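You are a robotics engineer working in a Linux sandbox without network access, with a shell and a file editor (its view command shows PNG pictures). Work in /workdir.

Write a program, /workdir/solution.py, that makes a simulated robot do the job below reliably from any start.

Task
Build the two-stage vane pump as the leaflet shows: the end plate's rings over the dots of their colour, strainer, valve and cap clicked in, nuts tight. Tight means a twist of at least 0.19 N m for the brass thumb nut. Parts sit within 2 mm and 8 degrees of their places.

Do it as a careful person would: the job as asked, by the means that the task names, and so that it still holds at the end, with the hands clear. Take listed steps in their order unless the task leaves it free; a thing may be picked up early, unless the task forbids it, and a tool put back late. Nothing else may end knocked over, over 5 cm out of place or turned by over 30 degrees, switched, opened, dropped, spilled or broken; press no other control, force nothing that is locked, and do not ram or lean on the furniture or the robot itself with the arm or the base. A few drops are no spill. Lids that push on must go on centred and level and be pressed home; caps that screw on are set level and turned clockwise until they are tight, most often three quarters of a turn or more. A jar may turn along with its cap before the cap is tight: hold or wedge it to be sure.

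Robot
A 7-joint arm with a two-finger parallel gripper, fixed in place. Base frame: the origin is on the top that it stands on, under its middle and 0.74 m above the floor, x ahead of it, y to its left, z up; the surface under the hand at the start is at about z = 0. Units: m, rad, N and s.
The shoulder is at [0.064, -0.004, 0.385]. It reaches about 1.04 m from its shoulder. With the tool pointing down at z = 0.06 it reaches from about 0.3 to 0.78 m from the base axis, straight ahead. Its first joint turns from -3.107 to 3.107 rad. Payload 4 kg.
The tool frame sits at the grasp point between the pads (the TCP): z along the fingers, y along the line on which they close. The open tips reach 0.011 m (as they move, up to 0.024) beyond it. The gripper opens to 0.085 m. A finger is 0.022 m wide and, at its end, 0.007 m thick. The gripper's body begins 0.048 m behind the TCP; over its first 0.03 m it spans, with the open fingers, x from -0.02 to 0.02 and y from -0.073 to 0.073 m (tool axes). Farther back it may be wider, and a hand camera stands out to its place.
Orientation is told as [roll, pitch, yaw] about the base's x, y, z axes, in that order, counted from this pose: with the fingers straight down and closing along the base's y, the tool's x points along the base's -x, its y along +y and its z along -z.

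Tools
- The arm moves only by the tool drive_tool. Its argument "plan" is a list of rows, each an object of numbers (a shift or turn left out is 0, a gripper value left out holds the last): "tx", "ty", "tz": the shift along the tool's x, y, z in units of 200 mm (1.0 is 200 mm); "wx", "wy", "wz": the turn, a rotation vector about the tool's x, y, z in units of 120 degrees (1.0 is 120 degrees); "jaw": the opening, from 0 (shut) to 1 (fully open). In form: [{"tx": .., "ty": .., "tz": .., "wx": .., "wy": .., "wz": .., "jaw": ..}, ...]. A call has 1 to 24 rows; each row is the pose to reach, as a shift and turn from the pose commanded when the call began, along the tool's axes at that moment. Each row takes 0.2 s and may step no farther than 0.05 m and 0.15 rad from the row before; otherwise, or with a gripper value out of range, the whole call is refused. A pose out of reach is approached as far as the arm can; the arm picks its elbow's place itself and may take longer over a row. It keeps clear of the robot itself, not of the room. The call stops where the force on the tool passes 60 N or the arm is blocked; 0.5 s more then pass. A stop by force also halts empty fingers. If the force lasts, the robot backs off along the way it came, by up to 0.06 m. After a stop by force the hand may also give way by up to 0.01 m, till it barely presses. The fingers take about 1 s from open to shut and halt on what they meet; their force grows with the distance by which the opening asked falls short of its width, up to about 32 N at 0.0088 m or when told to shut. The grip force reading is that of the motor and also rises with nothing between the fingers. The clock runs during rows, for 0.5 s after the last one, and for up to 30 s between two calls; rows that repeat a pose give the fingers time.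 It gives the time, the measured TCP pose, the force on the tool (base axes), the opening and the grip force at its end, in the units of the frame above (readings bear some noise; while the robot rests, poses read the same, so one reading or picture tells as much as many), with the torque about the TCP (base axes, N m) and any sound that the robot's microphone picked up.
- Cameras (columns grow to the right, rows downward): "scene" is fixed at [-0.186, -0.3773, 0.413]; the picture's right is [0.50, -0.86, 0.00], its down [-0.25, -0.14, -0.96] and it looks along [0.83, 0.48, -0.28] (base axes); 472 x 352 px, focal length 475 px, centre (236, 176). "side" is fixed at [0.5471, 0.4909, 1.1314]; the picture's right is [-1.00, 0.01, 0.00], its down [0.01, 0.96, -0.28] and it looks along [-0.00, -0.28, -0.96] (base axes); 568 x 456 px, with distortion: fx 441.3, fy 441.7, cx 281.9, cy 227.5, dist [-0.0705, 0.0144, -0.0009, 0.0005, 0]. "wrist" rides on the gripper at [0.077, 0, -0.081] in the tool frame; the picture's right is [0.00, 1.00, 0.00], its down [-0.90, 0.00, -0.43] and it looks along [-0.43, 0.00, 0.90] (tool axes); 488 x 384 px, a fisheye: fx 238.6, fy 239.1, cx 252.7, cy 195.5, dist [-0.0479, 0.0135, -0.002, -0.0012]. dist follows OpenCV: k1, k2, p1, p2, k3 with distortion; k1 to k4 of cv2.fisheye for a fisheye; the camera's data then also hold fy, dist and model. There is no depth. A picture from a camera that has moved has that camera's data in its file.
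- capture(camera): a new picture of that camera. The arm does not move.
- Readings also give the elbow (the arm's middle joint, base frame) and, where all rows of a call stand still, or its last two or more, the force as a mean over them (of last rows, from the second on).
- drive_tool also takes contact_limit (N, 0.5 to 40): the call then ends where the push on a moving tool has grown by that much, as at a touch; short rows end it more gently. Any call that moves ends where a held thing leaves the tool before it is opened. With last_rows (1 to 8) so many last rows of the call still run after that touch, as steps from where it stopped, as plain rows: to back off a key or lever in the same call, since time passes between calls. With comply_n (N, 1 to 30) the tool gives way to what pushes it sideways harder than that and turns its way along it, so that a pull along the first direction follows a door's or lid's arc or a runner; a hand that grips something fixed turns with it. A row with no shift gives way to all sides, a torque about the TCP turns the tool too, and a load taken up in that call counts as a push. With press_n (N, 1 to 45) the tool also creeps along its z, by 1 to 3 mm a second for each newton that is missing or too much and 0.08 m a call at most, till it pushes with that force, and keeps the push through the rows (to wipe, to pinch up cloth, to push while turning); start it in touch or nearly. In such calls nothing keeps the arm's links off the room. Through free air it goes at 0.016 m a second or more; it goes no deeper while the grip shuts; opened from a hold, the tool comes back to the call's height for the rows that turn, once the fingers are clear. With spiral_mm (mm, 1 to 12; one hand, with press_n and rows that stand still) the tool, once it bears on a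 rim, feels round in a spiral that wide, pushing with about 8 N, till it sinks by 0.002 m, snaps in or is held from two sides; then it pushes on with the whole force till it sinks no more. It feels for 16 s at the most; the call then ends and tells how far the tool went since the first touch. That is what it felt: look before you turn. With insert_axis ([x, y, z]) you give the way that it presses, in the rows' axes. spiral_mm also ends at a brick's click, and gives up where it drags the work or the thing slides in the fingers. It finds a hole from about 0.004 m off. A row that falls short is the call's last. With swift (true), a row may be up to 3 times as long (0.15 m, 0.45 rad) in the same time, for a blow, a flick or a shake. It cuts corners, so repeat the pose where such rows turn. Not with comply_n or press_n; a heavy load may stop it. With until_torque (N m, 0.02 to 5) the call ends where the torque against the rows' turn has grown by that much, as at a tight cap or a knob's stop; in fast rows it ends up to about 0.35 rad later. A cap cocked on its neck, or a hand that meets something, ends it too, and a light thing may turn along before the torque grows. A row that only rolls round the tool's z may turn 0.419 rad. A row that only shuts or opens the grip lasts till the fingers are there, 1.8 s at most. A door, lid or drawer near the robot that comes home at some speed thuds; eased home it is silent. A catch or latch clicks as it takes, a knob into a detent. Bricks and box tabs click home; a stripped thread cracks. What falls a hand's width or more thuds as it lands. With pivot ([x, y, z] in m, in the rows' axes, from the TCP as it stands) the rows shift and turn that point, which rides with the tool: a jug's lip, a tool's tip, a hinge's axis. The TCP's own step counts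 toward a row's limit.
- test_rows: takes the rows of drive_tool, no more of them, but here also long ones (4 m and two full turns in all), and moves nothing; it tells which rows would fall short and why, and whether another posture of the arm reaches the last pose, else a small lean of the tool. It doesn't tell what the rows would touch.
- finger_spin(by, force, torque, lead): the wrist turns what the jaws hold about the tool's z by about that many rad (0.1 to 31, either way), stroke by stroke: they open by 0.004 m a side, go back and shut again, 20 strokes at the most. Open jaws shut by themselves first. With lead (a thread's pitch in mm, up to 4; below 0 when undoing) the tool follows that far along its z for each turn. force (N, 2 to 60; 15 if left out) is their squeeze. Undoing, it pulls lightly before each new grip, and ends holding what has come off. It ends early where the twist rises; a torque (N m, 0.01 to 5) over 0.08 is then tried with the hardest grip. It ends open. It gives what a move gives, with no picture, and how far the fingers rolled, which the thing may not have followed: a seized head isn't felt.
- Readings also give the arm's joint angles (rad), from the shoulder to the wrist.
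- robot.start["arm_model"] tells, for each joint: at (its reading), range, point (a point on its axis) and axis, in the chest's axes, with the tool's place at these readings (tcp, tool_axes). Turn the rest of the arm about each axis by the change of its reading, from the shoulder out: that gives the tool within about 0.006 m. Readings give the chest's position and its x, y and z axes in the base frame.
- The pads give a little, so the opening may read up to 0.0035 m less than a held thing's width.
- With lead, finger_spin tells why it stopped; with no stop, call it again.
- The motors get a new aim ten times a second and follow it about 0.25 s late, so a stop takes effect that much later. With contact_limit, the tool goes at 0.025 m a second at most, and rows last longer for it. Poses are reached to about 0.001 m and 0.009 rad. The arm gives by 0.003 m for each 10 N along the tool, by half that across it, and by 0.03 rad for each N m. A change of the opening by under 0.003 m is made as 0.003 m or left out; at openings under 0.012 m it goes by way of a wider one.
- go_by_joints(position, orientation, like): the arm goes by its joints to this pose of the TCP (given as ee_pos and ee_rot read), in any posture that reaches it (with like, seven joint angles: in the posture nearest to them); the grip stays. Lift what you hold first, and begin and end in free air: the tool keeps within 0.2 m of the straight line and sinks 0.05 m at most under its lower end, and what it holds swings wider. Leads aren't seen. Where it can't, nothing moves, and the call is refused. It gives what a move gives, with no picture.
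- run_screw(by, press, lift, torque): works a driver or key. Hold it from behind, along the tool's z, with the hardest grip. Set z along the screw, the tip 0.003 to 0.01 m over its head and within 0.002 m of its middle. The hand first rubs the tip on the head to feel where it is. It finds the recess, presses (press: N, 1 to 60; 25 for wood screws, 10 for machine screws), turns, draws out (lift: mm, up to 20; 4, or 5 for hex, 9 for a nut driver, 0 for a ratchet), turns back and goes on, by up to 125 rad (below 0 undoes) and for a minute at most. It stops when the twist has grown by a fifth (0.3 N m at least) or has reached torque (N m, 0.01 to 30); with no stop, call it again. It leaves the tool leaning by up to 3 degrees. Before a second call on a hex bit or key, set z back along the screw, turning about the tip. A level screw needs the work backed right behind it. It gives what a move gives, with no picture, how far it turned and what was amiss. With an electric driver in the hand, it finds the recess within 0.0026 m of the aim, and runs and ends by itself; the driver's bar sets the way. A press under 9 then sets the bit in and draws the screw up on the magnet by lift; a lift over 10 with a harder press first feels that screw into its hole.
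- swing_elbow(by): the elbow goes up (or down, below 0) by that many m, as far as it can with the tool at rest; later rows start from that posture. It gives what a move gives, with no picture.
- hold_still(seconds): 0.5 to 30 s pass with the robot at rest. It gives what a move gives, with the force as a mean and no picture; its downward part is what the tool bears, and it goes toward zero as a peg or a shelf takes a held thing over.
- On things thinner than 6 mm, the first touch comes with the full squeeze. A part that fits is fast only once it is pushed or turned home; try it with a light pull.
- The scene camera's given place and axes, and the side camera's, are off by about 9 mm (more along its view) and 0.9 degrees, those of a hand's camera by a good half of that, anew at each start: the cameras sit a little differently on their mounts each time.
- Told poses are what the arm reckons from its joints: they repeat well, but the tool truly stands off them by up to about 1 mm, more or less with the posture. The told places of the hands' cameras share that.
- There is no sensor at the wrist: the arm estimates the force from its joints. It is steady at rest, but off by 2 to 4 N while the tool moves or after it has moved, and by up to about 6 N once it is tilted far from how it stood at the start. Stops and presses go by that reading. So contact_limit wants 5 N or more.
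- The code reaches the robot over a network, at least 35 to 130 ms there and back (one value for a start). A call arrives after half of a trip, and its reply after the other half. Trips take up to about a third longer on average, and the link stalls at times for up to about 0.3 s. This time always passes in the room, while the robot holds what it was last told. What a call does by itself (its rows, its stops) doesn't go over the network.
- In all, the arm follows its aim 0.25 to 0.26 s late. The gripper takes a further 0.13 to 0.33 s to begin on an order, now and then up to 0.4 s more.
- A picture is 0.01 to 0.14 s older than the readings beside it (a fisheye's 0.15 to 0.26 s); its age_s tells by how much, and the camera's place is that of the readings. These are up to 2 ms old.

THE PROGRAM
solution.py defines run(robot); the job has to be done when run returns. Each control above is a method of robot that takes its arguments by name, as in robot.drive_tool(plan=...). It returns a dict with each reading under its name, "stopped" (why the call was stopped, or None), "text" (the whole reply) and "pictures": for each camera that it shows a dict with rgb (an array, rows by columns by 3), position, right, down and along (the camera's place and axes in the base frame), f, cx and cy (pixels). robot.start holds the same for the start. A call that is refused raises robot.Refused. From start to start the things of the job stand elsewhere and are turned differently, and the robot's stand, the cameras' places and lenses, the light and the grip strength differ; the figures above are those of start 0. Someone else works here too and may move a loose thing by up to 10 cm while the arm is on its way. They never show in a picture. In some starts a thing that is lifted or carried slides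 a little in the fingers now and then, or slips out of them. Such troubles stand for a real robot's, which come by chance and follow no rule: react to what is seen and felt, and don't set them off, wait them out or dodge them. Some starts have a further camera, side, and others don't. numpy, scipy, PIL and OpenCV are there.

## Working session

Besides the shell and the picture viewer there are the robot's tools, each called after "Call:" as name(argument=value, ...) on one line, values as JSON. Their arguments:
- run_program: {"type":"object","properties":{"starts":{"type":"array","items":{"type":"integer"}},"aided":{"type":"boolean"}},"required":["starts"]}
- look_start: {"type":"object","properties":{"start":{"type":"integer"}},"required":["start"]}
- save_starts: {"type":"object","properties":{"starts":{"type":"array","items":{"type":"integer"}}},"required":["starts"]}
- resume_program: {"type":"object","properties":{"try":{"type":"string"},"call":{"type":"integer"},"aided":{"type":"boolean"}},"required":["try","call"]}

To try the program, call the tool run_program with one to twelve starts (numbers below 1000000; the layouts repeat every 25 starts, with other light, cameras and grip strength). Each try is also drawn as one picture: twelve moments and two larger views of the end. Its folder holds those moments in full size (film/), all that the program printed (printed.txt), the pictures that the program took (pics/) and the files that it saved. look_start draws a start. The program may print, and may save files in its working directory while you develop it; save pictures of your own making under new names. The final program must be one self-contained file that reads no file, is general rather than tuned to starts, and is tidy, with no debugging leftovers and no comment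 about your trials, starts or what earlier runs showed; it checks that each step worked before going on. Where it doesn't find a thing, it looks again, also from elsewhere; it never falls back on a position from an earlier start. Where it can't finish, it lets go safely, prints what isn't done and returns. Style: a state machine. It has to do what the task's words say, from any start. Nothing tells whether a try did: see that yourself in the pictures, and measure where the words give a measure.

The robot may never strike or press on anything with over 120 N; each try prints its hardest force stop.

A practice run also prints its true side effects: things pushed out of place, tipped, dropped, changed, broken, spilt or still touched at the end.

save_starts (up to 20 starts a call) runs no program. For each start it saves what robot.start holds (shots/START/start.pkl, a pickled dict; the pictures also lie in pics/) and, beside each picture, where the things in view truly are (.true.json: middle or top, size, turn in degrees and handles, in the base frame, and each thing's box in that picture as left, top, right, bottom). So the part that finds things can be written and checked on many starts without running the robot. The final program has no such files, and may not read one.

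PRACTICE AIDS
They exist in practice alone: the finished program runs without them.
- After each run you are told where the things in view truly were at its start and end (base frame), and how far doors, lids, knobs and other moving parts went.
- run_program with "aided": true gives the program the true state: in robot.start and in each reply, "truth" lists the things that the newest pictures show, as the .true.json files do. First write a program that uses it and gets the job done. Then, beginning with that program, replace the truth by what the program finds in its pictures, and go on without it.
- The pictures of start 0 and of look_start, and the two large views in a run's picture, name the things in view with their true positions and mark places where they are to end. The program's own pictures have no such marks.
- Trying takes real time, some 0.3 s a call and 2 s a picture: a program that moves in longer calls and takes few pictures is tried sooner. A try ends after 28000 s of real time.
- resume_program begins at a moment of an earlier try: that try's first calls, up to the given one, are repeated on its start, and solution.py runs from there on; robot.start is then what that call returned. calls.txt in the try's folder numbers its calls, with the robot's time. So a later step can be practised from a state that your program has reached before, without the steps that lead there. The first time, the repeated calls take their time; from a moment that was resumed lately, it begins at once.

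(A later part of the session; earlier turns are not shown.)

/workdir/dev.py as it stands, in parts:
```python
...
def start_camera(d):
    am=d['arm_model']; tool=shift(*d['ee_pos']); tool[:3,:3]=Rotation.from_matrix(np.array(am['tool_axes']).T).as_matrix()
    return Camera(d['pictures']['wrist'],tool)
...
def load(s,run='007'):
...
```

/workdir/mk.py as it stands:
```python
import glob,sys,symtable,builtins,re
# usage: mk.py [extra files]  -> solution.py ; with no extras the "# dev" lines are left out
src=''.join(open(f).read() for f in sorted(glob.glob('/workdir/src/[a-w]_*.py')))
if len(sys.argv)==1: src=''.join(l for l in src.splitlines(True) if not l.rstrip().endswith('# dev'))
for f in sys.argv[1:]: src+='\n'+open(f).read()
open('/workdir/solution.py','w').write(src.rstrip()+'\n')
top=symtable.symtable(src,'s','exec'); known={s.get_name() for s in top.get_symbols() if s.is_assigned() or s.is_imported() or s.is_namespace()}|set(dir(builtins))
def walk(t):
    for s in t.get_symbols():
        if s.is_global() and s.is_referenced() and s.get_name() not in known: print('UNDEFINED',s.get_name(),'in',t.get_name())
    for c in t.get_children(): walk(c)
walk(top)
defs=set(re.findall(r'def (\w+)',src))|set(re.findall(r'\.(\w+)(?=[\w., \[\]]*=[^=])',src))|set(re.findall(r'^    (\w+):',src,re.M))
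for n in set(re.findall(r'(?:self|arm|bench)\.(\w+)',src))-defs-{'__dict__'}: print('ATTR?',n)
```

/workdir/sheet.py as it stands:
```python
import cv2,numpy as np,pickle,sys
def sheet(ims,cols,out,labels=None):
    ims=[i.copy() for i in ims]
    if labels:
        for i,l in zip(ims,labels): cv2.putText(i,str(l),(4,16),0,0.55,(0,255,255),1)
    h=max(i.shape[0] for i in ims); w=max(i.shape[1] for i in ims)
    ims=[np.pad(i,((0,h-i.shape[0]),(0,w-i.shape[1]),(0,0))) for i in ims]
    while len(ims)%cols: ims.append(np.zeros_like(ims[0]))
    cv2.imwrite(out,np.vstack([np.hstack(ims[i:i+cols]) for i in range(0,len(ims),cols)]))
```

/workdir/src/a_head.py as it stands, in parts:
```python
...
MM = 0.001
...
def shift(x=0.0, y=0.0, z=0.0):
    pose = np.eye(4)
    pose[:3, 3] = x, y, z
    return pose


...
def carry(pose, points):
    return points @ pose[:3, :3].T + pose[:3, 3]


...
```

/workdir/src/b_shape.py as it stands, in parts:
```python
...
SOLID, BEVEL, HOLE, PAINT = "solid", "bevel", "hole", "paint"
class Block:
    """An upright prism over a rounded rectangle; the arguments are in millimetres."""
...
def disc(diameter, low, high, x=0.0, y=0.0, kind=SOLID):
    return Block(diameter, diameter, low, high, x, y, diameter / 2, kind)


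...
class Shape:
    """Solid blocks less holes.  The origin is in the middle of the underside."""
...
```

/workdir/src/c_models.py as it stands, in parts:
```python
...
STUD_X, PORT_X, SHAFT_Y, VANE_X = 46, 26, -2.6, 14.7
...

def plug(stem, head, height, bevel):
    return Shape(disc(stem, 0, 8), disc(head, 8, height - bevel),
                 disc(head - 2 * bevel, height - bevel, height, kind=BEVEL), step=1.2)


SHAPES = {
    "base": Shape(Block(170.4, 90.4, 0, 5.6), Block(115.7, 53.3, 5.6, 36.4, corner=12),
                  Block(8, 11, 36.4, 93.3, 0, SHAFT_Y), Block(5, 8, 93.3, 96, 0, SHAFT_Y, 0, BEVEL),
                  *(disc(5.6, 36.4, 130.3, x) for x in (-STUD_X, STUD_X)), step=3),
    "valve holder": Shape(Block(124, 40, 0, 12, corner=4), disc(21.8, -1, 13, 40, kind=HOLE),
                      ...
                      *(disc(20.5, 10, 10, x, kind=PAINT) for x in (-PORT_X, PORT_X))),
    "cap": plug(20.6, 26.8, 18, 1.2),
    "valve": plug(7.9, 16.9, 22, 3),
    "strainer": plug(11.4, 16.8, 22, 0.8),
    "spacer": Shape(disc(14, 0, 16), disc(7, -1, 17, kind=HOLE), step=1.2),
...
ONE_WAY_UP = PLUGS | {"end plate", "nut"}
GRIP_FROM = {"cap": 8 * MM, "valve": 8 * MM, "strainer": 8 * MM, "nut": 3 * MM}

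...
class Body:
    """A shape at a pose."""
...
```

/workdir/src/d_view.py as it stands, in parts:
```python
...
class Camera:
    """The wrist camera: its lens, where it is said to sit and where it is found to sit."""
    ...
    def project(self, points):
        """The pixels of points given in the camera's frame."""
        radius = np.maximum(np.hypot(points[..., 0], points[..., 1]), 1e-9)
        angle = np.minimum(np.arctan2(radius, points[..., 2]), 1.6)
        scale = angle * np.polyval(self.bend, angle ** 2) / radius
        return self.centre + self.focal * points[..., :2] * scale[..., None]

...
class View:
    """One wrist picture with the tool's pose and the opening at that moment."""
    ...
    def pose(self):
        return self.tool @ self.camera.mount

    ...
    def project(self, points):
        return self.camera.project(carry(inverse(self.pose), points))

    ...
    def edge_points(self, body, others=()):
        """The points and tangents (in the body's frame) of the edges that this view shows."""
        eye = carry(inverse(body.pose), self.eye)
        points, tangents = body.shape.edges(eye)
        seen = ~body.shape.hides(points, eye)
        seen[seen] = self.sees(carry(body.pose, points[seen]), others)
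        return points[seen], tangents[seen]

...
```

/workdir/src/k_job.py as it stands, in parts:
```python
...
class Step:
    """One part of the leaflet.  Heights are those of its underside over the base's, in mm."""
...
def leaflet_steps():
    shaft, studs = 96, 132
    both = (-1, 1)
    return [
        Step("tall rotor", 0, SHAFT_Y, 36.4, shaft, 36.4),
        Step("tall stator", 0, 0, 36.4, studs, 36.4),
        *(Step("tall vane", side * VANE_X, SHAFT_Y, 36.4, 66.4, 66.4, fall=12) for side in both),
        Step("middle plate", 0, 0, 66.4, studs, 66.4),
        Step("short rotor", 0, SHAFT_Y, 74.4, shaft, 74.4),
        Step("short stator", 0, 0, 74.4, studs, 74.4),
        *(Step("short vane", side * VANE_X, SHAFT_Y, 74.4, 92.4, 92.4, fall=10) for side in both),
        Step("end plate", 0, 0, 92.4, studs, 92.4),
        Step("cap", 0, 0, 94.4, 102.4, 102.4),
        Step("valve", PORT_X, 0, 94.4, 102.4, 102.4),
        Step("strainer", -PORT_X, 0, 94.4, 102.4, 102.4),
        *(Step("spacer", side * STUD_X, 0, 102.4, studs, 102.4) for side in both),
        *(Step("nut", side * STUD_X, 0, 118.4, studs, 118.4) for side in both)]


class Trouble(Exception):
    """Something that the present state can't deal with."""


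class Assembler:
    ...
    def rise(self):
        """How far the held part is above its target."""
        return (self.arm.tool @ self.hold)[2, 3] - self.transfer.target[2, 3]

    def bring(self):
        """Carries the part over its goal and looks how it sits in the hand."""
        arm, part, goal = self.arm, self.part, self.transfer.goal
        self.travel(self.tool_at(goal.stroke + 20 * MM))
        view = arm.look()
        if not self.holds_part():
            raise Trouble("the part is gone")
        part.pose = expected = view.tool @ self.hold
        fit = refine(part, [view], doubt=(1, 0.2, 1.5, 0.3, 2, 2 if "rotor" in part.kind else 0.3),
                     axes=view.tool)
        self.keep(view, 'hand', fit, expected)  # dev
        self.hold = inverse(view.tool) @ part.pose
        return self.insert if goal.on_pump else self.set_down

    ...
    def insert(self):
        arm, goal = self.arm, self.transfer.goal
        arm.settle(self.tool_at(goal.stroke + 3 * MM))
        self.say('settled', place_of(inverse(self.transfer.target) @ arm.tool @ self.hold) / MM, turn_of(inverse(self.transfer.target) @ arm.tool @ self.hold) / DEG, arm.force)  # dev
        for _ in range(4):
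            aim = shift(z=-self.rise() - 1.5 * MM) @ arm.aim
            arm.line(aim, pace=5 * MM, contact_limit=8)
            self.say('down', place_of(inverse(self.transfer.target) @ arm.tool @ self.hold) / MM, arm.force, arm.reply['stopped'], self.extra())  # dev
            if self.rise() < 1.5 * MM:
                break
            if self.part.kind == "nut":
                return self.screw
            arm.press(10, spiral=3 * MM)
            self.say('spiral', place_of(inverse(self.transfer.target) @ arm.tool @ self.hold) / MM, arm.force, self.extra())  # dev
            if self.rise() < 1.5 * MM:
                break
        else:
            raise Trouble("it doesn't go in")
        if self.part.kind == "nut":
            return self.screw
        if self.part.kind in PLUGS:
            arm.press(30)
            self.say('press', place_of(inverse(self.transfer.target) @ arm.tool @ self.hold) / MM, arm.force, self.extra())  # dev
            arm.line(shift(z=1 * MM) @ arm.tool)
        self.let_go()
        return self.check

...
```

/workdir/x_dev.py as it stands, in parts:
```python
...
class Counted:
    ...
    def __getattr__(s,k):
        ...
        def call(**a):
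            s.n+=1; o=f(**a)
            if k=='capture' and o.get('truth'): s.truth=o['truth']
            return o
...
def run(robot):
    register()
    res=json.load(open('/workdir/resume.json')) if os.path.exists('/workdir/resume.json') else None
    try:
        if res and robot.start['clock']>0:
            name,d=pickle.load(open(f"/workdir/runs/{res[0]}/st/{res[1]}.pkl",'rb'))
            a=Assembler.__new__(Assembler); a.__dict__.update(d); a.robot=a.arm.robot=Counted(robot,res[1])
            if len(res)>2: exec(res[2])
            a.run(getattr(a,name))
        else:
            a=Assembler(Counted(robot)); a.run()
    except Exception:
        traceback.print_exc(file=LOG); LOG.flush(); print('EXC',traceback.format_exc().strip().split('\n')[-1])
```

View /workdir/start0/pics/000_wrist.png

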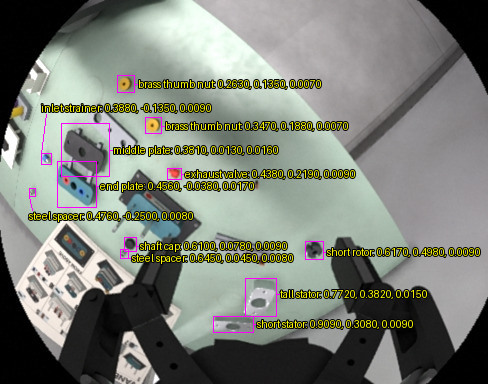

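```bash
cd /workdir && cat runs/011_start19/log.txt | cut -c1-220 | tail -60; cat dev.py tr.py t15.py
```

```text
   [213 348s] seat short vane sup 0.62 n 26 [ 0.16 -0.39 -0.04] [-0.   -0.    0.65]
choose [213 348s real 188 cpu 8] short vane
approach [213 348s real 188 cpu 8] short vane
   [213 348s] plan short vane hold [ 2.    0.   36.91] up [-0.  0. -1.] True 0.022900000000000004
   [213 348s] route 2
   [218 355s] hover short vane sup 0.91 n 79 [ 0.47 -0.97  0.  ] [ 0.    0.   -0.02]
grasp [218 355s real 191 cpu 8] short vane
   [221 359s] gripped 0.0053 26.4 [ 1.84  0.32 36.91] [-1.1  0.4 -0.4]
bring [223 361s real 193 cpu 8] short vane
   [223 361s] route 3
   [228 368s] hand short vane sup 0.31 n 21 [-0.55  0.01 -0.73] [0.   0.06 0.  ]
insert [228 368s real 197 cpu 9] short vane
   [229 369s] settled [ 0.23  0.03 11.16] [ 0.04 -0.19 -0.2 ] [-0.7  0.6  0.7]
   [230 370s] down [ 0.24 -0.24 -1.84] [-0.6 -0.3  0.5] None 
check [232 373s real 200 cpu 9] short vane
   [235 376s] seat short vane sup 0.62 n 32 [0.22 0.2  0.08] [-0.   -0.    0.07]
choose [235 376s real 201 cpu 9] end plate
approach [235 376s real 201 cpu 9] end plate
   [235 376s] plan end plate hold [ 0.    0.   24.95] up [-0.  0. -1.] True 0.0718
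   [235 376s] route 1
   [239 380s] hover end plate sup 0.72 n 319 [ 0.28 -1.43  0.  ] [0.   0.   0.36]
grasp [239 380s real 203 cpu 9] end plate
   [242 385s] gripped 0.054 28.2 [-0.3   0.05 24.91] [-0.3 -1.4  0.1]
bring [244 387s real 206 cpu 9] end plate
   [244 387s] route 2
   [248 392s] hand end plate sup 0.79 n 292 [-0.77 -0.08 -0.22] [0.02 0.6  0.06]
insert [248 392s real 210 cpu 9] end plate
   [250 394s] settled [-0.21  0.23 42.78] [ 0.12  0.01 -0.14] [-0.9 -1.3 -0.3]
   [251 397s] down [-0.63  0.1   1.38] [-0.4 -1.2  1. ] stopped in row 9: the force on the tool changed by as much as was asked; the commanded pose now lies on the row's line, as far along as the tool got stopped in row 
check [253 400s real 216 cpu 9] end plate
   [256 402s] seat end plate sup 0.71 n 303 [0.6  0.03 0.2 ] [ 0.    0.   -0.22]
choose [256 402s real 217 cpu 9] cap
approach [256 402s real 218 cpu 9] cap
   [256 402s] plan cap hold [ 4.    0.   36.48] up [-0.  0. -1.] True 0.044800000000000006
   [256 402s] route 1
   [260 407s] hover cap sup 0.64 n 185 [-0.22 -0.01  0.  ] [0. 0. 0.]
grasp [260 407s real 220 cpu 9] cap
   [263 411s] gripped 0.027 28.8 [ 4.01 -0.09 36.4 ] [-1.1 -0.6 -0.3]
bring [265 414s real 222 cpu 9] cap
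   [265 414s] route 2
   [269 419s] hand cap sup 0.60 n 170 [ 0.77 -0.2  -0.95] [-0.13 -0.44 -0.  ]
insert [269 419s real 226 cpu 9] cap
   [274 423s] settled [-0.4  -0.27 11.09] [-0.1   0.37 -0.08] [-0.7 -0.2 -0.3]
   [275 424s] down [ 0.15 -0.45  4.2 ] [ 0.1 -0.1 -1.1] stopped in row 3: the force on the tool changed by as much as was asked; the commanded pose now lies on the row's line, as far along as the tool got heard: snap | s
   [276 431s] spiral [ 0.62 -0.37  3.96] [-2.7 -0.7  0.1] the tool went since the first touch: [0.0005, 0.0007, 0.0] | stopped in row 5: it sank and bears again, or is held from two sides; the commanded pose is now the m
   [277 432s] down [ 0.67 -0.47  3.96] [-2.4 -0.6 -0.1] stopped in row 2: the force on the tool changed by as much as was asked; the commanded pose now lies on the row's line, as far along as the tool got stopped in row 
   [278 439s] spiral [ 0.05 -0.91  3.65] [-1.4 -0.7  0.1] the tool went since the first touch: [-0.0007, -0.001, -0.0001] | stopped in row 5: it sank and bears again, or is held from two sides; the commanded pose is now 
   [279 440s] down [-0.05 -0.99  3.65] [-1.1 -0.8 -0.2] stopped in row 2: the force on the tool changed by as much as was asked; the commanded pose now lies on the row's line, as far along as the tool got stopped in row 
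   [280 447s] spiral [ 0.52 -0.53  3.97] [-0.8 -2.   0.1] the tool went since the first touch: [-0.0004, 0.0008, 0.0002] | stopped in row 5: it sank and bears again, or is held from two sides; the commanded pose is now t
   [281 448s] down [ 0.56 -0.54  3.97] [-1.2 -1.2  0.7] stopped in row 2: the force on the tool changed by as much as was asked; the commanded pose now lies on the row's line, as far along as the tool got stopped in row 
   [282 465s] spiral [ 1.45 -1.24  3.64] [-0.7 -1.5  7.2] the tool went since the first touch: [0.0002, -0.0003, -0.0003]
Traceback (most recent call last):
  File "solution.py", line 1365, in run
    a=Assembler(Counted(robot)); a.run()
                                 ~~~~~^^
  File "solution.py", line 1111, in run
    state = state()
  File "solution.py", line 1280, in insert
    raise Trouble("it doesn't go in")
<run_path>.Trouble: it doesn't go in
import glob,pickle,sys,time,importlib
for f in sorted(glob.glob('/workdir/src/[a-w]_*.py')): exec(compile(open(f).read(),f,'exec'))
from sheet import sheet
from tr import truth
def start_camera(d):
    am=d['arm_model']; tool=shift(*d['ee_pos']); tool[:3,:3]=Rotation.from_matrix(np.array(am['tool_axes']).T).as_matrix()
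    return Camera(d['pictures']['wrist'],tool)
def draw(view,bodies,scale=3,crop=None,others=True,gamma=0.8):
    im=cv2.resize((255*view.image[...,::-1]**gamma).astype(np.uint8),None,fx=scale,fy=scale,interpolation=cv2.INTER_CUBIC)
    allp=[]
    for b in bodies:
        P,_=view.edge_points(b,[o for o in bodies if o is not b] if others else ())
        if len(P)==0: continue
        uv=(view.project(carry(b.pose,P))+0.5)*scale-0.5; allp.append(uv)
        for u,v in uv: cv2.circle(im,(int(round(u)),int(round(v))),1 if scale>2.5 else 0,(255,0,255),-1)
    if crop is not None:
        c=(view.project(bodies[0].middle)*scale).astype(int); h=int(crop*scale)
        im=np.pad(im,((h,h),(h,h),(0,0))); c=np.clip(c,0,np.array(im.shape[1::-1])-2*h); im=im[c[1]:c[1]+2*h,c[0]:c[0]+2*h]
    return im
def ortho(view,pose,w,h,res=0.2,z=0):
    X,Y=np.meshgrid(np.arange(-w/2,w/2,res),-np.arange(-h/2,h/2,res))
    P=carry(pose,np.stack([X,Y,X*0+z],-1)*MM); uv=view.project(P).astype('f4')
    return (255*np.clip(cv2.remap(view.image,uv,None,cv2.INTER_CUBIC),0,1)[...,::-1]**0.7).astype(np.uint8)
import json
BASES=json.load(open('/workdir/bases.json'))
def load(s,run='007'):
    d=pickle.load(open(f'/workdir/runs/{run}_start{s}/data.pkl','rb')); cam=start_camera(d['start'])
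    vs={}
    for x in d['views']:
        v=View(cam,x['pic'],x['gap']); v.name=x['name']; v.joints=x['joints']; vs[x['name']]=v
    tr={}
    for x in d['views']:
        for t in x.get('truth') or []: tr[(t['name'],tuple(t['centre']))]=t
    return cam,vs,list(tr.values())
def dimfit(obs,make,dims,sig,reaches=(3,2,2,1.5,1.5),pose_sig=(3,3,3,1,1,1),others=()):
    """obs: list of [view, pose]; each gets its own pose correction. dims: dict"""
    keys=[k for k in dims if sig.get(k,0)>0]; dims=dict(dims); d0=dict(dims)
    ps=np.array(pose_sig)*np.repeat([MM,DEG],3); acc=np.zeros((len(obs),6))
    for reach in reaches:
        S=make(**dims); Sd=[make(**{**dims,k:dims[k]+1e-3}) for k in keys]
        J=[];r=[];w=[]
        for i,(v,T) in enumerate(obs):
            eye=carry(inverse(T),v.eye); P,t=S.edges(eye); seen=~S.hides(P,eye); seen[seen]=v.sees(carry(T,P[seen]),others)
            C=inverse(v.pose)@T; px,n=pixels_and_normals(v.camera,C,P[seen],t[seen]); st,g=v.edge_steps(px,n,reach)
            Ji=np.zeros((len(px),len(keys)+6*len(obs)))
            for j,s in enumerate(Sd):
                Q=s.edges(eye)[0]
                if len(Q)==len(P): Ji[:,j]=((v.camera.project(carry(C,Q[seen]))-px)*n).sum(1)*1e3*sig[keys[j]]
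            for j in range(6): Ji[:,len(keys)+6*i+j]=((v.camera.project(carry(C@nudge(np.eye(6)[j]*ps[j]*1e-3),P[seen]))-px)*n).sum(1)*1e3
            J.append(Ji);r.append(st);w.append(g)
        J=np.vstack(J);r=np.hstack(r);w=np.hstack(w); x=np.zeros(J.shape[1]); cur=np.r_[[(dims[k]-d0[k])/sig[k] for k in keys],acc.ravel()]
        for c in np.array([.8,.5,.35,.3])*reach:
            W=w/(1+((r-J@x)/c)**2)**2; H=J.T@(J*W[:,None])+np.eye(len(x)); x=np.linalg.solve(H,J.T@(W*r)-cur)
        for j,k in enumerate(keys): dims[k]+=x[j]*sig[k]
        for i,o in enumerate(obs):
            dx=x[len(keys)+6*i:][:6]; acc[i]+=dx; o[1]=o[1]@nudge(dx*ps)
    sup=(w*np.exp(-.5*((r-J@x)/.6)**2)).mean()
    return dims,sup
MOUNT0=nudge(np.r_[np.array([-3.76,-0.61,-9.2])*MM,np.array([-0.46,0.53,-0.29])*DEG])
def close0(name,cam=None):
    if cam is None:
        cam=start_camera(pickle.load(open('/workdir/shots/0/start.pkl','rb'))); cam.mount=cam.told_mount@MOUNT0
    d=pickle.load(open(f'/workdir/runs/005_start0/{name}.pkl','rb')); v=View(cam,d['pic'],0.085); v.name=name; v.truth=d['truth']; return v
def gridded(im,w,h,res,every=10):
    im=im.copy()
    for k in range(-20,21):
        x=int(round((w/2+k*every)/res)); y=int(round((h/2+k*every)/res))
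        if 0<=x<im.shape[1]: im[:6 if k else 14,x]=(0,255,255); im[-6 if k else -14:,x]=(0,255,255)
        if 0<=y<im.shape[0]: im[y,:6 if k else 14]=(0,255,255); im[y,-6 if k else -14:]=(0,255,255)
    return im
import json,glob,pickle,numpy as np
def truth(s):
    out={}
    for f in glob.glob(f'/workdir/shots/{s}/pics/*.true.json'):
        for t in json.load(open(f))['things']:
            out[(t['name'],tuple(t['centre']))]=t
    return list(out.values())
if __name__=='__main__':
  for s in range(28):
    d=pickle.load(open(f'shots/{s}/start.pkl','rb'))
    print('start',s,d['ee_pos'],d['ee_rot'],len(truth(s)))
    print('   '+'; '.join(f"{t['name']} r{np.hypot(*t['centre'][:2]):.2f} z{t['centre'][2]:.3f} t{t['tilt']}" for t in truth(s)))
from dev import *
exec(open('x_aid.py').read())
np.set_printoptions(precision=2,suppress=True,linewidth=200)
s=int(sys.argv[1]); a=Assembler.__new__(Assembler); a.stand=Body('robot stand',np.eye(4)); a.base=Body('base',level_pose(*BASES[str(s)][:2],0,BASES[str(s)][2])); a.built=[]; a.steps=leaflet_steps(); a.part=None
a.things=[Body('leaflet',a.base.pose@shift(-0.04,0.19,0)@turn(x=-29.6*DEG))]+[b for b in (from_truth(t,0) for t in truth(s)) if b]
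a.say=print
while a.steps:
    t0=time.time(); st=a.steps[0]
    if not any(b.kind==st.kind for b in a.things): a.steps.pop(0); continue
    try: a.choose()
    except Trouble as e: print(e,round(time.time()-t0,2)); a.steps.pop(0); continue
    tr=a.transfer; p=a.part; T=p.pose@inverse(tr.hold); U=tr.target@inverse(tr.hold)
    print(p.kind,tr.goal.on_pump,'r %.2f'%outreach(p.middle),'hold',place_of(tr.hold)/MM,'lean %.0f %.0f'%(np.arcsin(T[2,0])/DEG,np.arcsin(U[2,0])/DEG),'yaw %.0f'%(wrap(yaw_of(U)-a.far_yaw())/DEG),joints_for(T),round(time.time()-t0,2))
    p.pose=tr.target
    if tr.goal.on_pump: p.pose=shift(z=-st.fall*MM)@p.pose; a.things.remove(p); a.built.append(p); a.steps.pop(0)
```

```bash
cd /workdir && sed -n '1,3p;254,258p' runs/011_start19/calls.txt | cut -c1-200
python3 - <<'E'
import re
p='src/c_models.py'; s=open(p).read()
s=s.replace('''    "base": Shape(Block(170.4, 90.4, 0, 5.6), Block(115.7, 53.3, 5.6, 36.4, corner=12),
                  Block(8, 11, 36.4, 93.3, 0, SHAFT_Y), Block(5, 8, 93.3, 96, 0, SHAFT_Y, 0, BEVEL),
                  *(disc(5.6, 36.4, 130.3, x) for x in (-STUD_X, STUD_X)), step=3),''',
'''    "base": Shape(Block(170.4, 90.4, 0, 7.2), Block(115.7, 53.3, 7.2, 38, corner=12),
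                  Block(8, 11, 38, 95, 0, SHAFT_Y), Block(5, 8, 95, 97.7, 0, SHAFT_Y, 0, BEVEL),
                  *(disc(5.6, 38, 132, x) for x in (-STUD_X, STUD_X)), step=3),''')
s=s.replace('''def plug(stem, head, height, bevel):
    return Shape(disc(stem, 0, 8), disc(head, 8, height - bevel),''','''def plug(stem, length, head, height, bevel):
    return Shape(disc(stem, 0, length), disc(head, length, height - bevel),''')
s=s.replace('plug(20.6, 26.8','plug(20.6, 5, 26.8').replace('plug(7.9, 16.9','plug(7.9, 8, 16.9').replace('plug(11.4, 16.8','plug(11.4, 8, 16.8').replace('"cap": 8 * MM','"cap": 5 * MM')
open(p,'w').write(s)
p='src/k_job.py'; s=open(p).read()
a=s.index('    shaft, studs = 96'); b=s.index('class Trouble')
s=s[:a]+'''    shaft, studs = 98, 133
    both = (-1, 1)
    return [
        Step("tall rotor", 0, SHAFT_Y, 38, shaft, 38),
        Step("tall stator", 0, 0, 38, studs, 38),
        *(Step("tall vane", side * VANE_X, SHAFT_Y, 38, 68, 68, fall=12) for side in both),
        Step("middle plate", 0, 0, 68, studs, 68),
        Step("short rotor", 0, SHAFT_Y, 76, shaft, 76),
        Step("short stator", 0, 0, 76, studs, 76),
        *(Step("short vane", side * VANE_X, SHAFT_Y, 76, 94, 94, fall=10) for side in both),
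        Step("end plate", 0, 0, 94, studs, 94),
        Step("cap", 0, 0, 99, 104, 104),
        Step("valve", PORT_X, 0, 96, 104, 104),
        Step("strainer", -PORT_X, 0, 96, 104, 104),
        *(Step("spacer", side * STUD_X, 0, 104, studs, 104) for side in both),
        *(Step("nut", side * STUD_X, 0, 120, studs, 120) for side in both)]


'''+s[b:]
s=s.replace("if self.rise() < 1.5 * MM:","if self.rise() < 2.5 * MM:")
open(p,'w').write(s)
import json
json.dump(["011_start19",256,"a.base.pose=a.base.pose@shift(z=-1.6*MM); a.steps=leaflet_steps()[10:]\nfor b in a.things: b.pose=shift(z=-1.3*MM)@b.pose"],open('resume.json','w'))
E
python3 mk.py x_tab.py x_dev.py x_aid.py; ls runs/011_start19/st | sort -n | tr '\n' ' '
```

```text
1 5.1 s go_by_joints
2 6.0 s drive_tool
3 6.1 s capture
254 401.8 s drive_tool
255 401.9 s capture
256 404.5 s go_by_joints
257 405.9 s drive_tool
258 406.8 s drive_tool
0.pkl 16.pkl 22.pkl 26.pkl 31.pkl 36.pkl 43.pkl 46.pkl 51.pkl 56.pkl 60.pkl 65.pkl 68.pkl 72.pkl 81.pkl 85.pkl 89.pkl 92.pkl 96.pkl 101.pkl 106.pkl 111.pkl 114.pkl 120.pkl 125.pkl 129.pkl 138.pkl 141.pkl 146.pkl 153.pkl 158.pkl 162.pkl 165.pkl 170.pkl 175.pkl 180.pkl 187.pkl 190.pkl 195.pkl 201.pkl 205.pkl 210.pkl 213.pkl 218.pkl 223.pkl 228.pkl 232.pkl 235.pkl 239.pkl 244.pkl 248.pkl 253.pkl 256.pkl 260.pkl 265.pkl 269.pkl 
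```

```bash
cd /workdir && sed -i 's/s.n+=1; o=f(\*\*a)/o=f(**a); s.n+=1/' x_dev.py && sed -i 's/Counted(robot,res\[1\])/Counted(robot,res[1]-1)/' x_dev.py && python3 mk.py x_tab.py x_dev.py x_aid.py; sed -i 's/Counted(robot,res\[1\]-1)/Counted(robot,res[1])/' x_dev.py
```

```text
(no output)
```

Call:
resume_program(try="011_start19", call=255, aided=true)

```text
start 19: the program ran to its end; ended at 439 s after 41 calls; force stops 0; side effects: vane valve is still touched; picture: runs/012_start19/film.png
truly, at the start (base frame, m): tall stator middle [0.56, 0.058, 0.015], turned 77.0 degrees; tall rotor middle [0.559, 0.372, 0.015], turned 84.0 degrees; tall vane middle [0.482, 0.303, 0.023], turned -141.0 degrees; tall vane middle [0.458, 0.284, 0.023], turned -141.0 degrees; middle plate middle [0.297, -0.085, 0.016], turned -135.0 degrees; short stator middle [0.715, 0.18, 0.009], turned 136.0 degrees; short rotor middle [0.385, 0.153, 0.009], turned -49.0 degrees; short vane middle [0.483, -0.052, 0.009], turned -51.0 degrees; short vane middle [0.435, 0.356, 0.009], turned -140.0 degrees; end plate middle [0.361, -0.149, 0.017], turned -135.0 degrees; steel spacer middle [0.4, -0.215, 0.008], turned -180.0 degrees; steel spacer middle [0.237, -0.295, 0.008], turned 17.0 degrees; inlet strainer middle [0.456, -0.017, 0.009], turned 174.0 degrees; exhaust valve middle [0.417, -0.063, 0.009], turned -121.0 degrees; shaft cap middle [0.502, -0.09, 0.009], turned 2.0 degrees; brass thumb nut middle [0.293, -0.22, 0.007], turned 144.0 degrees
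truly, at the end (base frame, m): tall stator middle [0.417, 0.064, 0.053], turned 46.0 degrees; tall rotor middle [0.415, 0.065, 0.053], turned 45.0 degrees; tall vane middle [0.48, 0.305, 0.023], turned -141.0 degrees; tall vane middle [0.457, 0.286, 0.023], turned -141.0 degrees; middle plate middle [0.417, 0.064, 0.072], turned 44.0 degrees; short stator middle [0.417, 0.064, 0.085], turned -135.0 degrees; short rotor middle [0.415, 0.065, 0.085], turned -136.0 degrees; short vane middle [0.427, 0.077, 0.085], turned 45.0 degrees; short vane middle [0.405, 0.055, 0.085], turned -134.0 degrees; end plate middle [0.417, 0.064, 0.099], turned -135.0 degrees; steel spacer middle [0.4, -0.215, 0.008], turned -180.0 degrees; steel spacer middle [0.237, -0.295, 0.008], turned 17.0 degrees; inlet strainer middle [0.456, -0.017, 0.009], turned 174.0 degrees; exhaust valve middle [0.416, -0.062, 0.064], turned 119.0 degrees; shaft cap middle [0.417, 0.064, 0.108], turned 60.0 degrees; brass thumb nut middle [0.293, -0.22, 0.007], turned 144.0 degrees
EXC <run_path>.Trouble: there is no free way
```

```bash
cd /workdir && grep -n -A14 "^choose.*tall vane" runs/011_start19/log.txt | cut -c1-200; echo; cut -c1-250 runs/012_start19/log.txt
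```

```text
48:choose [68 125s real 57 cpu 4] tall vane
49-approach [68 125s real 57 cpu 4] tall vane
50-   [68 125s] plan tall vane hold [-4.    0.   47.41] up [-0.  0. -1.] True 0.022900000000000004
51-   [68 125s] route 1
52-   [72 130s] hover tall vane sup 0.77 n 109 [-0.03 -0.88  0.  ] [0.   0.   1.07]
53-grasp [72 130s real 59 cpu 4] tall vane
54-   [79 137s] gripped 0.0053 26.2 [-3.83 -0.2  47.41] [-1.6 -1.6  0.1]
55-bring [81 139s real 62 cpu 4] tall vane
56-   [81 139s] route 2
57-   [85 143s] hand tall vane sup 0.49 n 24 [-0.29  0.09 -0.25] [ 0.04 -0.18 -0.02]
58-insert [85 143s real 65 cpu 4] tall vane
59-   [86 144s] settled [ 0.09 -0.34 21.13] [-0.03 -0.08 -0.21] [-0.7 -0.5 -0.2]
60-   [87 146s] down [ 0.1   0.2  -1.47] [-0.8 -1.9 -0.6] None 
61-check [89 148s real 68 cpu 4] tall vane
62-   [92 151s] seat tall vane sup 0.72 n 21 [-0.37  0.13 -0.16] [-0.   -0.    0.06]
63:choose [92 151s real 69 cpu 4] tall vane
64-approach [92 151s real 69 cpu 4] tall vane
65-   [92 151s] plan tall vane hold [ 4.    0.   47.41] up [-0.  0. -1.] True 0.022900000000000004
66-   [92 151s] route 1
67-   [96 158s] hover tall vane sup 0.81 n 109 [ 0.22 -1.4   0.  ] [ 0.    0.   -2.44]
68-grasp [96 158s real 71 cpu 4] tall vane
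69-   [99 162s] gripped 0.0053 26.2 [ 4.29  0.1  47.01] [-0.7 -0.8  0.3]
70-bring [101 164s real 74 cpu 4] tall vane
71-   [101 164s] route 3
72-   [106 170s] hand tall vane sup 0.43 n 53 [-0.55  0.18 -0.23] [ 0.01  0.5  -0.03]
73-insert [106 170s real 78 cpu 4] tall vane
74-   [108 172s] settled [ 0.21 -0.25 21.42] [-0.   -0.21 -0.06] [-0.9 -0.6 -0.3]
75-   [109 173s] down [ 0.08  0.24 -2.48] [-1.  -0.8 -0.4] None 
76-check [111 176s real 80 cpu 4] tall vane
77-   [114 179s] seat tall vane sup 0.59 n 10 [-0.11 -0.74 -0.08] [ 0.    0.   -0.35]

approach [255 402s real 190 cpu 1] cap
   [255 402s] plan cap hold [ 4.    0.   36.48] up [-0.  0. -1.] True 0.044800000000000006
   [255 402s] route 1
   [259 397s] hover cap sup 0.71 n 189 [-1.18 -0.01  0.  ] [0. 0. 0.]
grasp [259 397s real 193 cpu 1] cap
   [262 402s] gripped 0.027 28.5 [ 3.71 -0.06 36.5 ] [-1.8 -0.7  0.3]
bring [264 404s real 195 cpu 1] cap
   [264 404s] route 2
   [268 409s] hand cap sup 0.68 n 160 [ 0.17 -0.07 -1.59] [ 0.09  0.31 -0.  ]
insert [268 409s real 198 cpu 1] cap
   [273 413s] settled [ 0.23  0.   10.41] [-0.    0.45 -0.03] [-0.8 -1.2 -0.6]
   [274 414s] down [-0.66 -0.04  2.91] [-1.  -0.7  0.3] stopped in row 3: the force on the tool changed by as much as was asked; the commanded pose now lies on the row's line, as far along as the tool got stopped in row 3: the force on the tool chang
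   [275 416s] spiral [-1.09  0.12  2.01] [-0.9 -1.3  0. ] the tool went since the first touch: [-0.0002, -0.0004, -0.0008] | heard: snap | stopped in row 5: it sank and bears again, or is held from two sides; the commanded pose is now the measured on
   [276 418s] press [-0.94 -0.08  1.74] [-7.  -3.  28.6] 
check [279 421s real 219 cpu 1] cap
   [282 424s] seat cap sup 0.61 n 154 [-1.14  0.74  1.68] [ 0.    0.   -0.01]
choose [282 424s real 220 cpu 1] valve
approach [282 424s real 220 cpu 1] valve
   [282 424s] plan valve hold [-22.77   0.    26.54] up [ 0.98  0.   -0.17] True 0.0349
   [282 424s] route 2
   [287 430s] hover valve sup 0.72 n 119 [-0.    0.7  -0.48] [ 1.06  0.   -0.  ]
grasp [287 430s real 223 cpu 1] valve
   [294 437s] gripped 0.0163 28.9 [-22.24   0.02  25.97] [-1.9  0.5 -0.5]
bring [296 439s real 226 cpu 1] valve
Traceback (most recent call last):
  File "solution.py", line 1363, in run
    a.run(getattr(a,name))
    ~~~~~^^^^^^^^^^^^^^^^^
  File "solution.py", line 1111, in run
    state = state()
  File "solution.py", line 1239, in bring
    self.travel(self.tool_at(goal.stroke + 20 * MM))
    ~~~~~~~~~~~^^^^^^^^^^^^^^^^^^^^^^^^^^^^^^^^^^^^^
  File "solution.py", line 1137, in travel
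    raise Trouble("there is no free way")
<run_path>.Trouble: there is no free way
```

View /workdir/runs/012_start19/film.png

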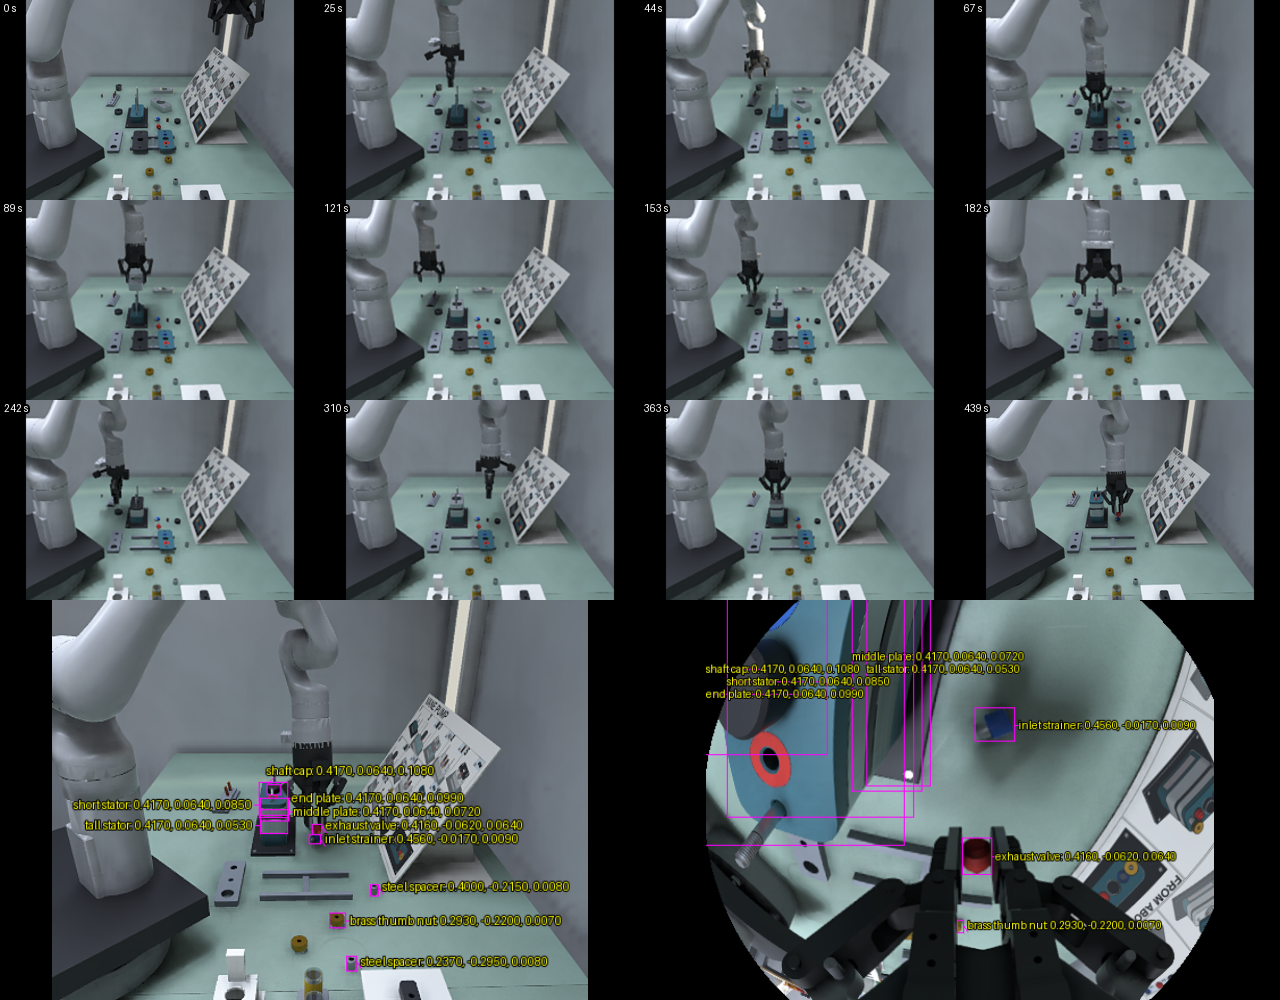

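```bash
cd /workdir && cat > kv.py <<'E'
# usage: kv.py run pattern [crop] [scale] -> v/kv.png : kept views with the fitted model
from dev import *
import re
def kept(f):
    d=pickle.load(open(f,'rb')); w=d['view']
    s=int(re.search(r'start(\d+)',f).group(1))
    cam=Camera.__new__(Camera)
    if 'cam' in w: cam.__dict__.update(w['cam'])
    else: cam=start_camera(pickle.load(open(f'shots/{s}/start.pkl','rb'))); cam.mount=w['mount']
    v=View.__new__(View); v.camera=cam; v.gap=w['gap']; v.tool=w['tool']; v.image=w['image'].astype('f4')/255; v.noise=w['noise']
    return v,Body(*d['part']),[Body(*o) for o in d['others']],d['expected']
if __name__=='__main__':
    crop=int(sys.argv[3]) if len(sys.argv)>3 else 50; sc=float(sys.argv[4]) if len(sys.argv)>4 else 3
    ims=[]
    for f in sorted(glob.glob(f'runs/{sys.argv[1]}/k/*.pkl')):
        if not re.search(sys.argv[2],f): continue
        v,p,o,e=kept(f)
        c=(v.project(p.middle)*sc).astype(int); h=int(crop*sc)
        im=cv2.resize((255*v.image[...,::-1]**0.6).astype(np.uint8),None,fx=sc,fy=sc,interpolation=cv2.INTER_CUBIC)
        P,_=v.edge_points(p,o if 'hand' not in f else ())
        if len(P):
            for u,w in (v.project(carry(p.pose,P))+0.5)*sc-0.5: cv2.circle(im,(int(round(u)),int(round(w))),0,(255,0,255),-1)
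        im=np.pad(im,((h,h),(h,h),(0,0))); c=np.clip(c,0,np.array(im.shape[1::-1])-2*h); im=im[c[1]:c[1]+2*h,c[0]:c[0]+2*h].copy()
        cv2.putText(im,f.split('/')[-1][:-4],(3,12),0,0.4,(0,255,255)); ims.append(im)
    n=min(len(ims),max(1,1300//ims[0].shape[1]))
    while len(ims)%n: ims.append(ims[0]*0)
    cv2.imwrite('v/kv.png',np.vstack([np.hstack(ims[i:i+n]) for i in range(0,len(ims),n)]))
E
python3 kv.py 011_start19 tall_vane 70 3
```

```text
(no output)
```

View /workdir/v/kv.png

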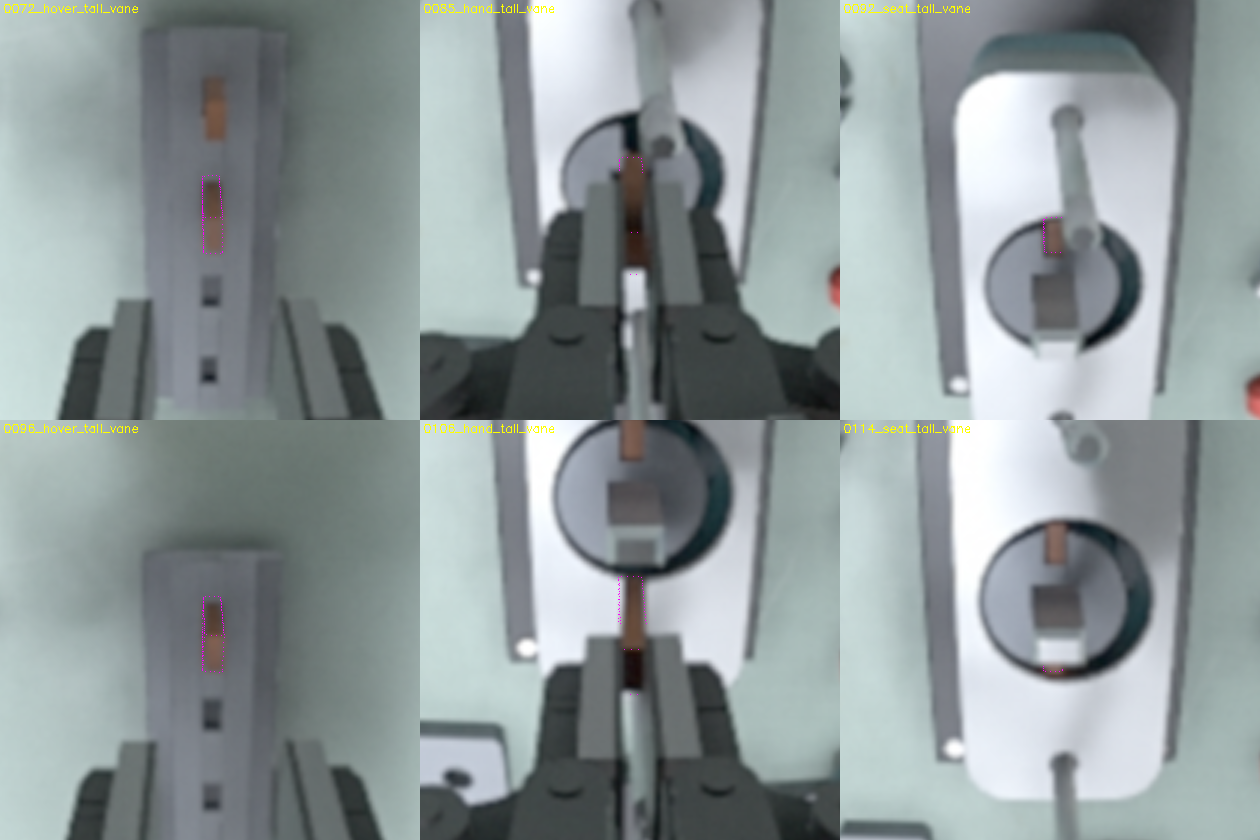

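```bash
cd /workdir && ls runs/011_start19 runs/012_start19 runs/012_start19/film | tr '\n' ' '; echo; paste <(sed -n '60,125p' runs/011_start19/calls.txt) <(sed -n '60,125p' runs/012_start19/calls.txt) | awk 'NR%3==0' | cut -c1-120; head -c 600 runs/012_start19/printed.txt
```

```text
runs/011_start19: calls.txt film film.png k log.txt pics printed.txt solution.py st  runs/012_start19: calls.txt film film.png k log.txt pics printed.txt solution.py st  runs/012_start19/film: 00_0s.png 01_25s.png 02_44s.png 03_67s.png 04_89s.png 05_121s.png 06_153s.png 07_182s.png 08_242s.png 09_310s.png 10_363s.png 11_439s.png 
62 118.7 s drive_tool	62 112.1 s drive_tool
65 123.9 s drive_tool	65 117.0 s drive_tool
68 127.0 s drive_tool	68 120.6 s drive_tool
71 129.8 s capture	71 124.0 s capture
74 132.7 s drive_tool	74 126.8 s drive_tool
77 135.7 s drive_tool	77 130.1 s drive_tool
80 139.2 s drive_tool	80 133.4 s drive_tool
83 143.0 s drive_tool	83 137.3 s drive_tool
86 145.6 s drive_tool	86 139.9 s drive_tool
89 150.2 s drive_tool	89 144.3 s drive_tool
92 153.8 s drive_tool	92 147.2 s drive_tool
95 157.6 s capture	95 150.0 s capture
98 162.0 s drive_tool	98 154.1 s drive_tool
101 165.5 s drive_tool	101 157.6 s drive_tool
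104 169.8 s drive_tool	104 161.9 s drive_tool
107 171.6 s drive_tool	107 163.7 s drive_tool
110 175.7 s drive_tool	110 168.0 s drive_tool
113 178.6 s capture	113 170.9 s capture
116 190.9 s drive_tool	116 183.3 s drive_tool
119 193.1 s capture	119 185.5 s capture
122 197.7 s drive_tool	122 190.1 s drive_tool
125 201.6 s drive_tool	125 193.9 s drive_tool
EXC <run_path>.Trouble: there is no free way
```

```bash
cd /workdir && python3 - <<'E'
import cv2,numpy as np,glob
fs=sorted(glob.glob('runs/012_start19/film/*'))[5:9]+sorted(glob.glob('runs/011_start19/film/*'))[5:9]
print(fs)
ims=[cv2.resize(cv2.imread(f)[120:260,130:290],None,fx=2,fy=2,interpolation=cv2.INTER_CUBIC) for f in fs]
cv2.imwrite('v/a.png',np.vstack([np.hstack(ims[:4]),np.hstack(ims[4:])]))
E
ls runs/012_start19/pics | head -50 | tr '\n' ' '
```

```text
['runs/012_start19/film/05_121s.png', 'runs/012_start19/film/06_153s.png', 'runs/012_start19/film/07_182s.png', 'runs/012_start19/film/08_242s.png', 'runs/011_start19/film/05_125s.png', 'runs/011_start19/film/06_157s.png', 'runs/011_start19/film/07_200s.png', 'runs/011_start19/film/08_266s.png']
293_wrist.json 293_wrist.png 297_wrist.json 297_wrist.png 307_wrist.json 307_wrist.png 321_wrist.json 321_wrist.png 327_wrist.json 327_wrist.png 
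```

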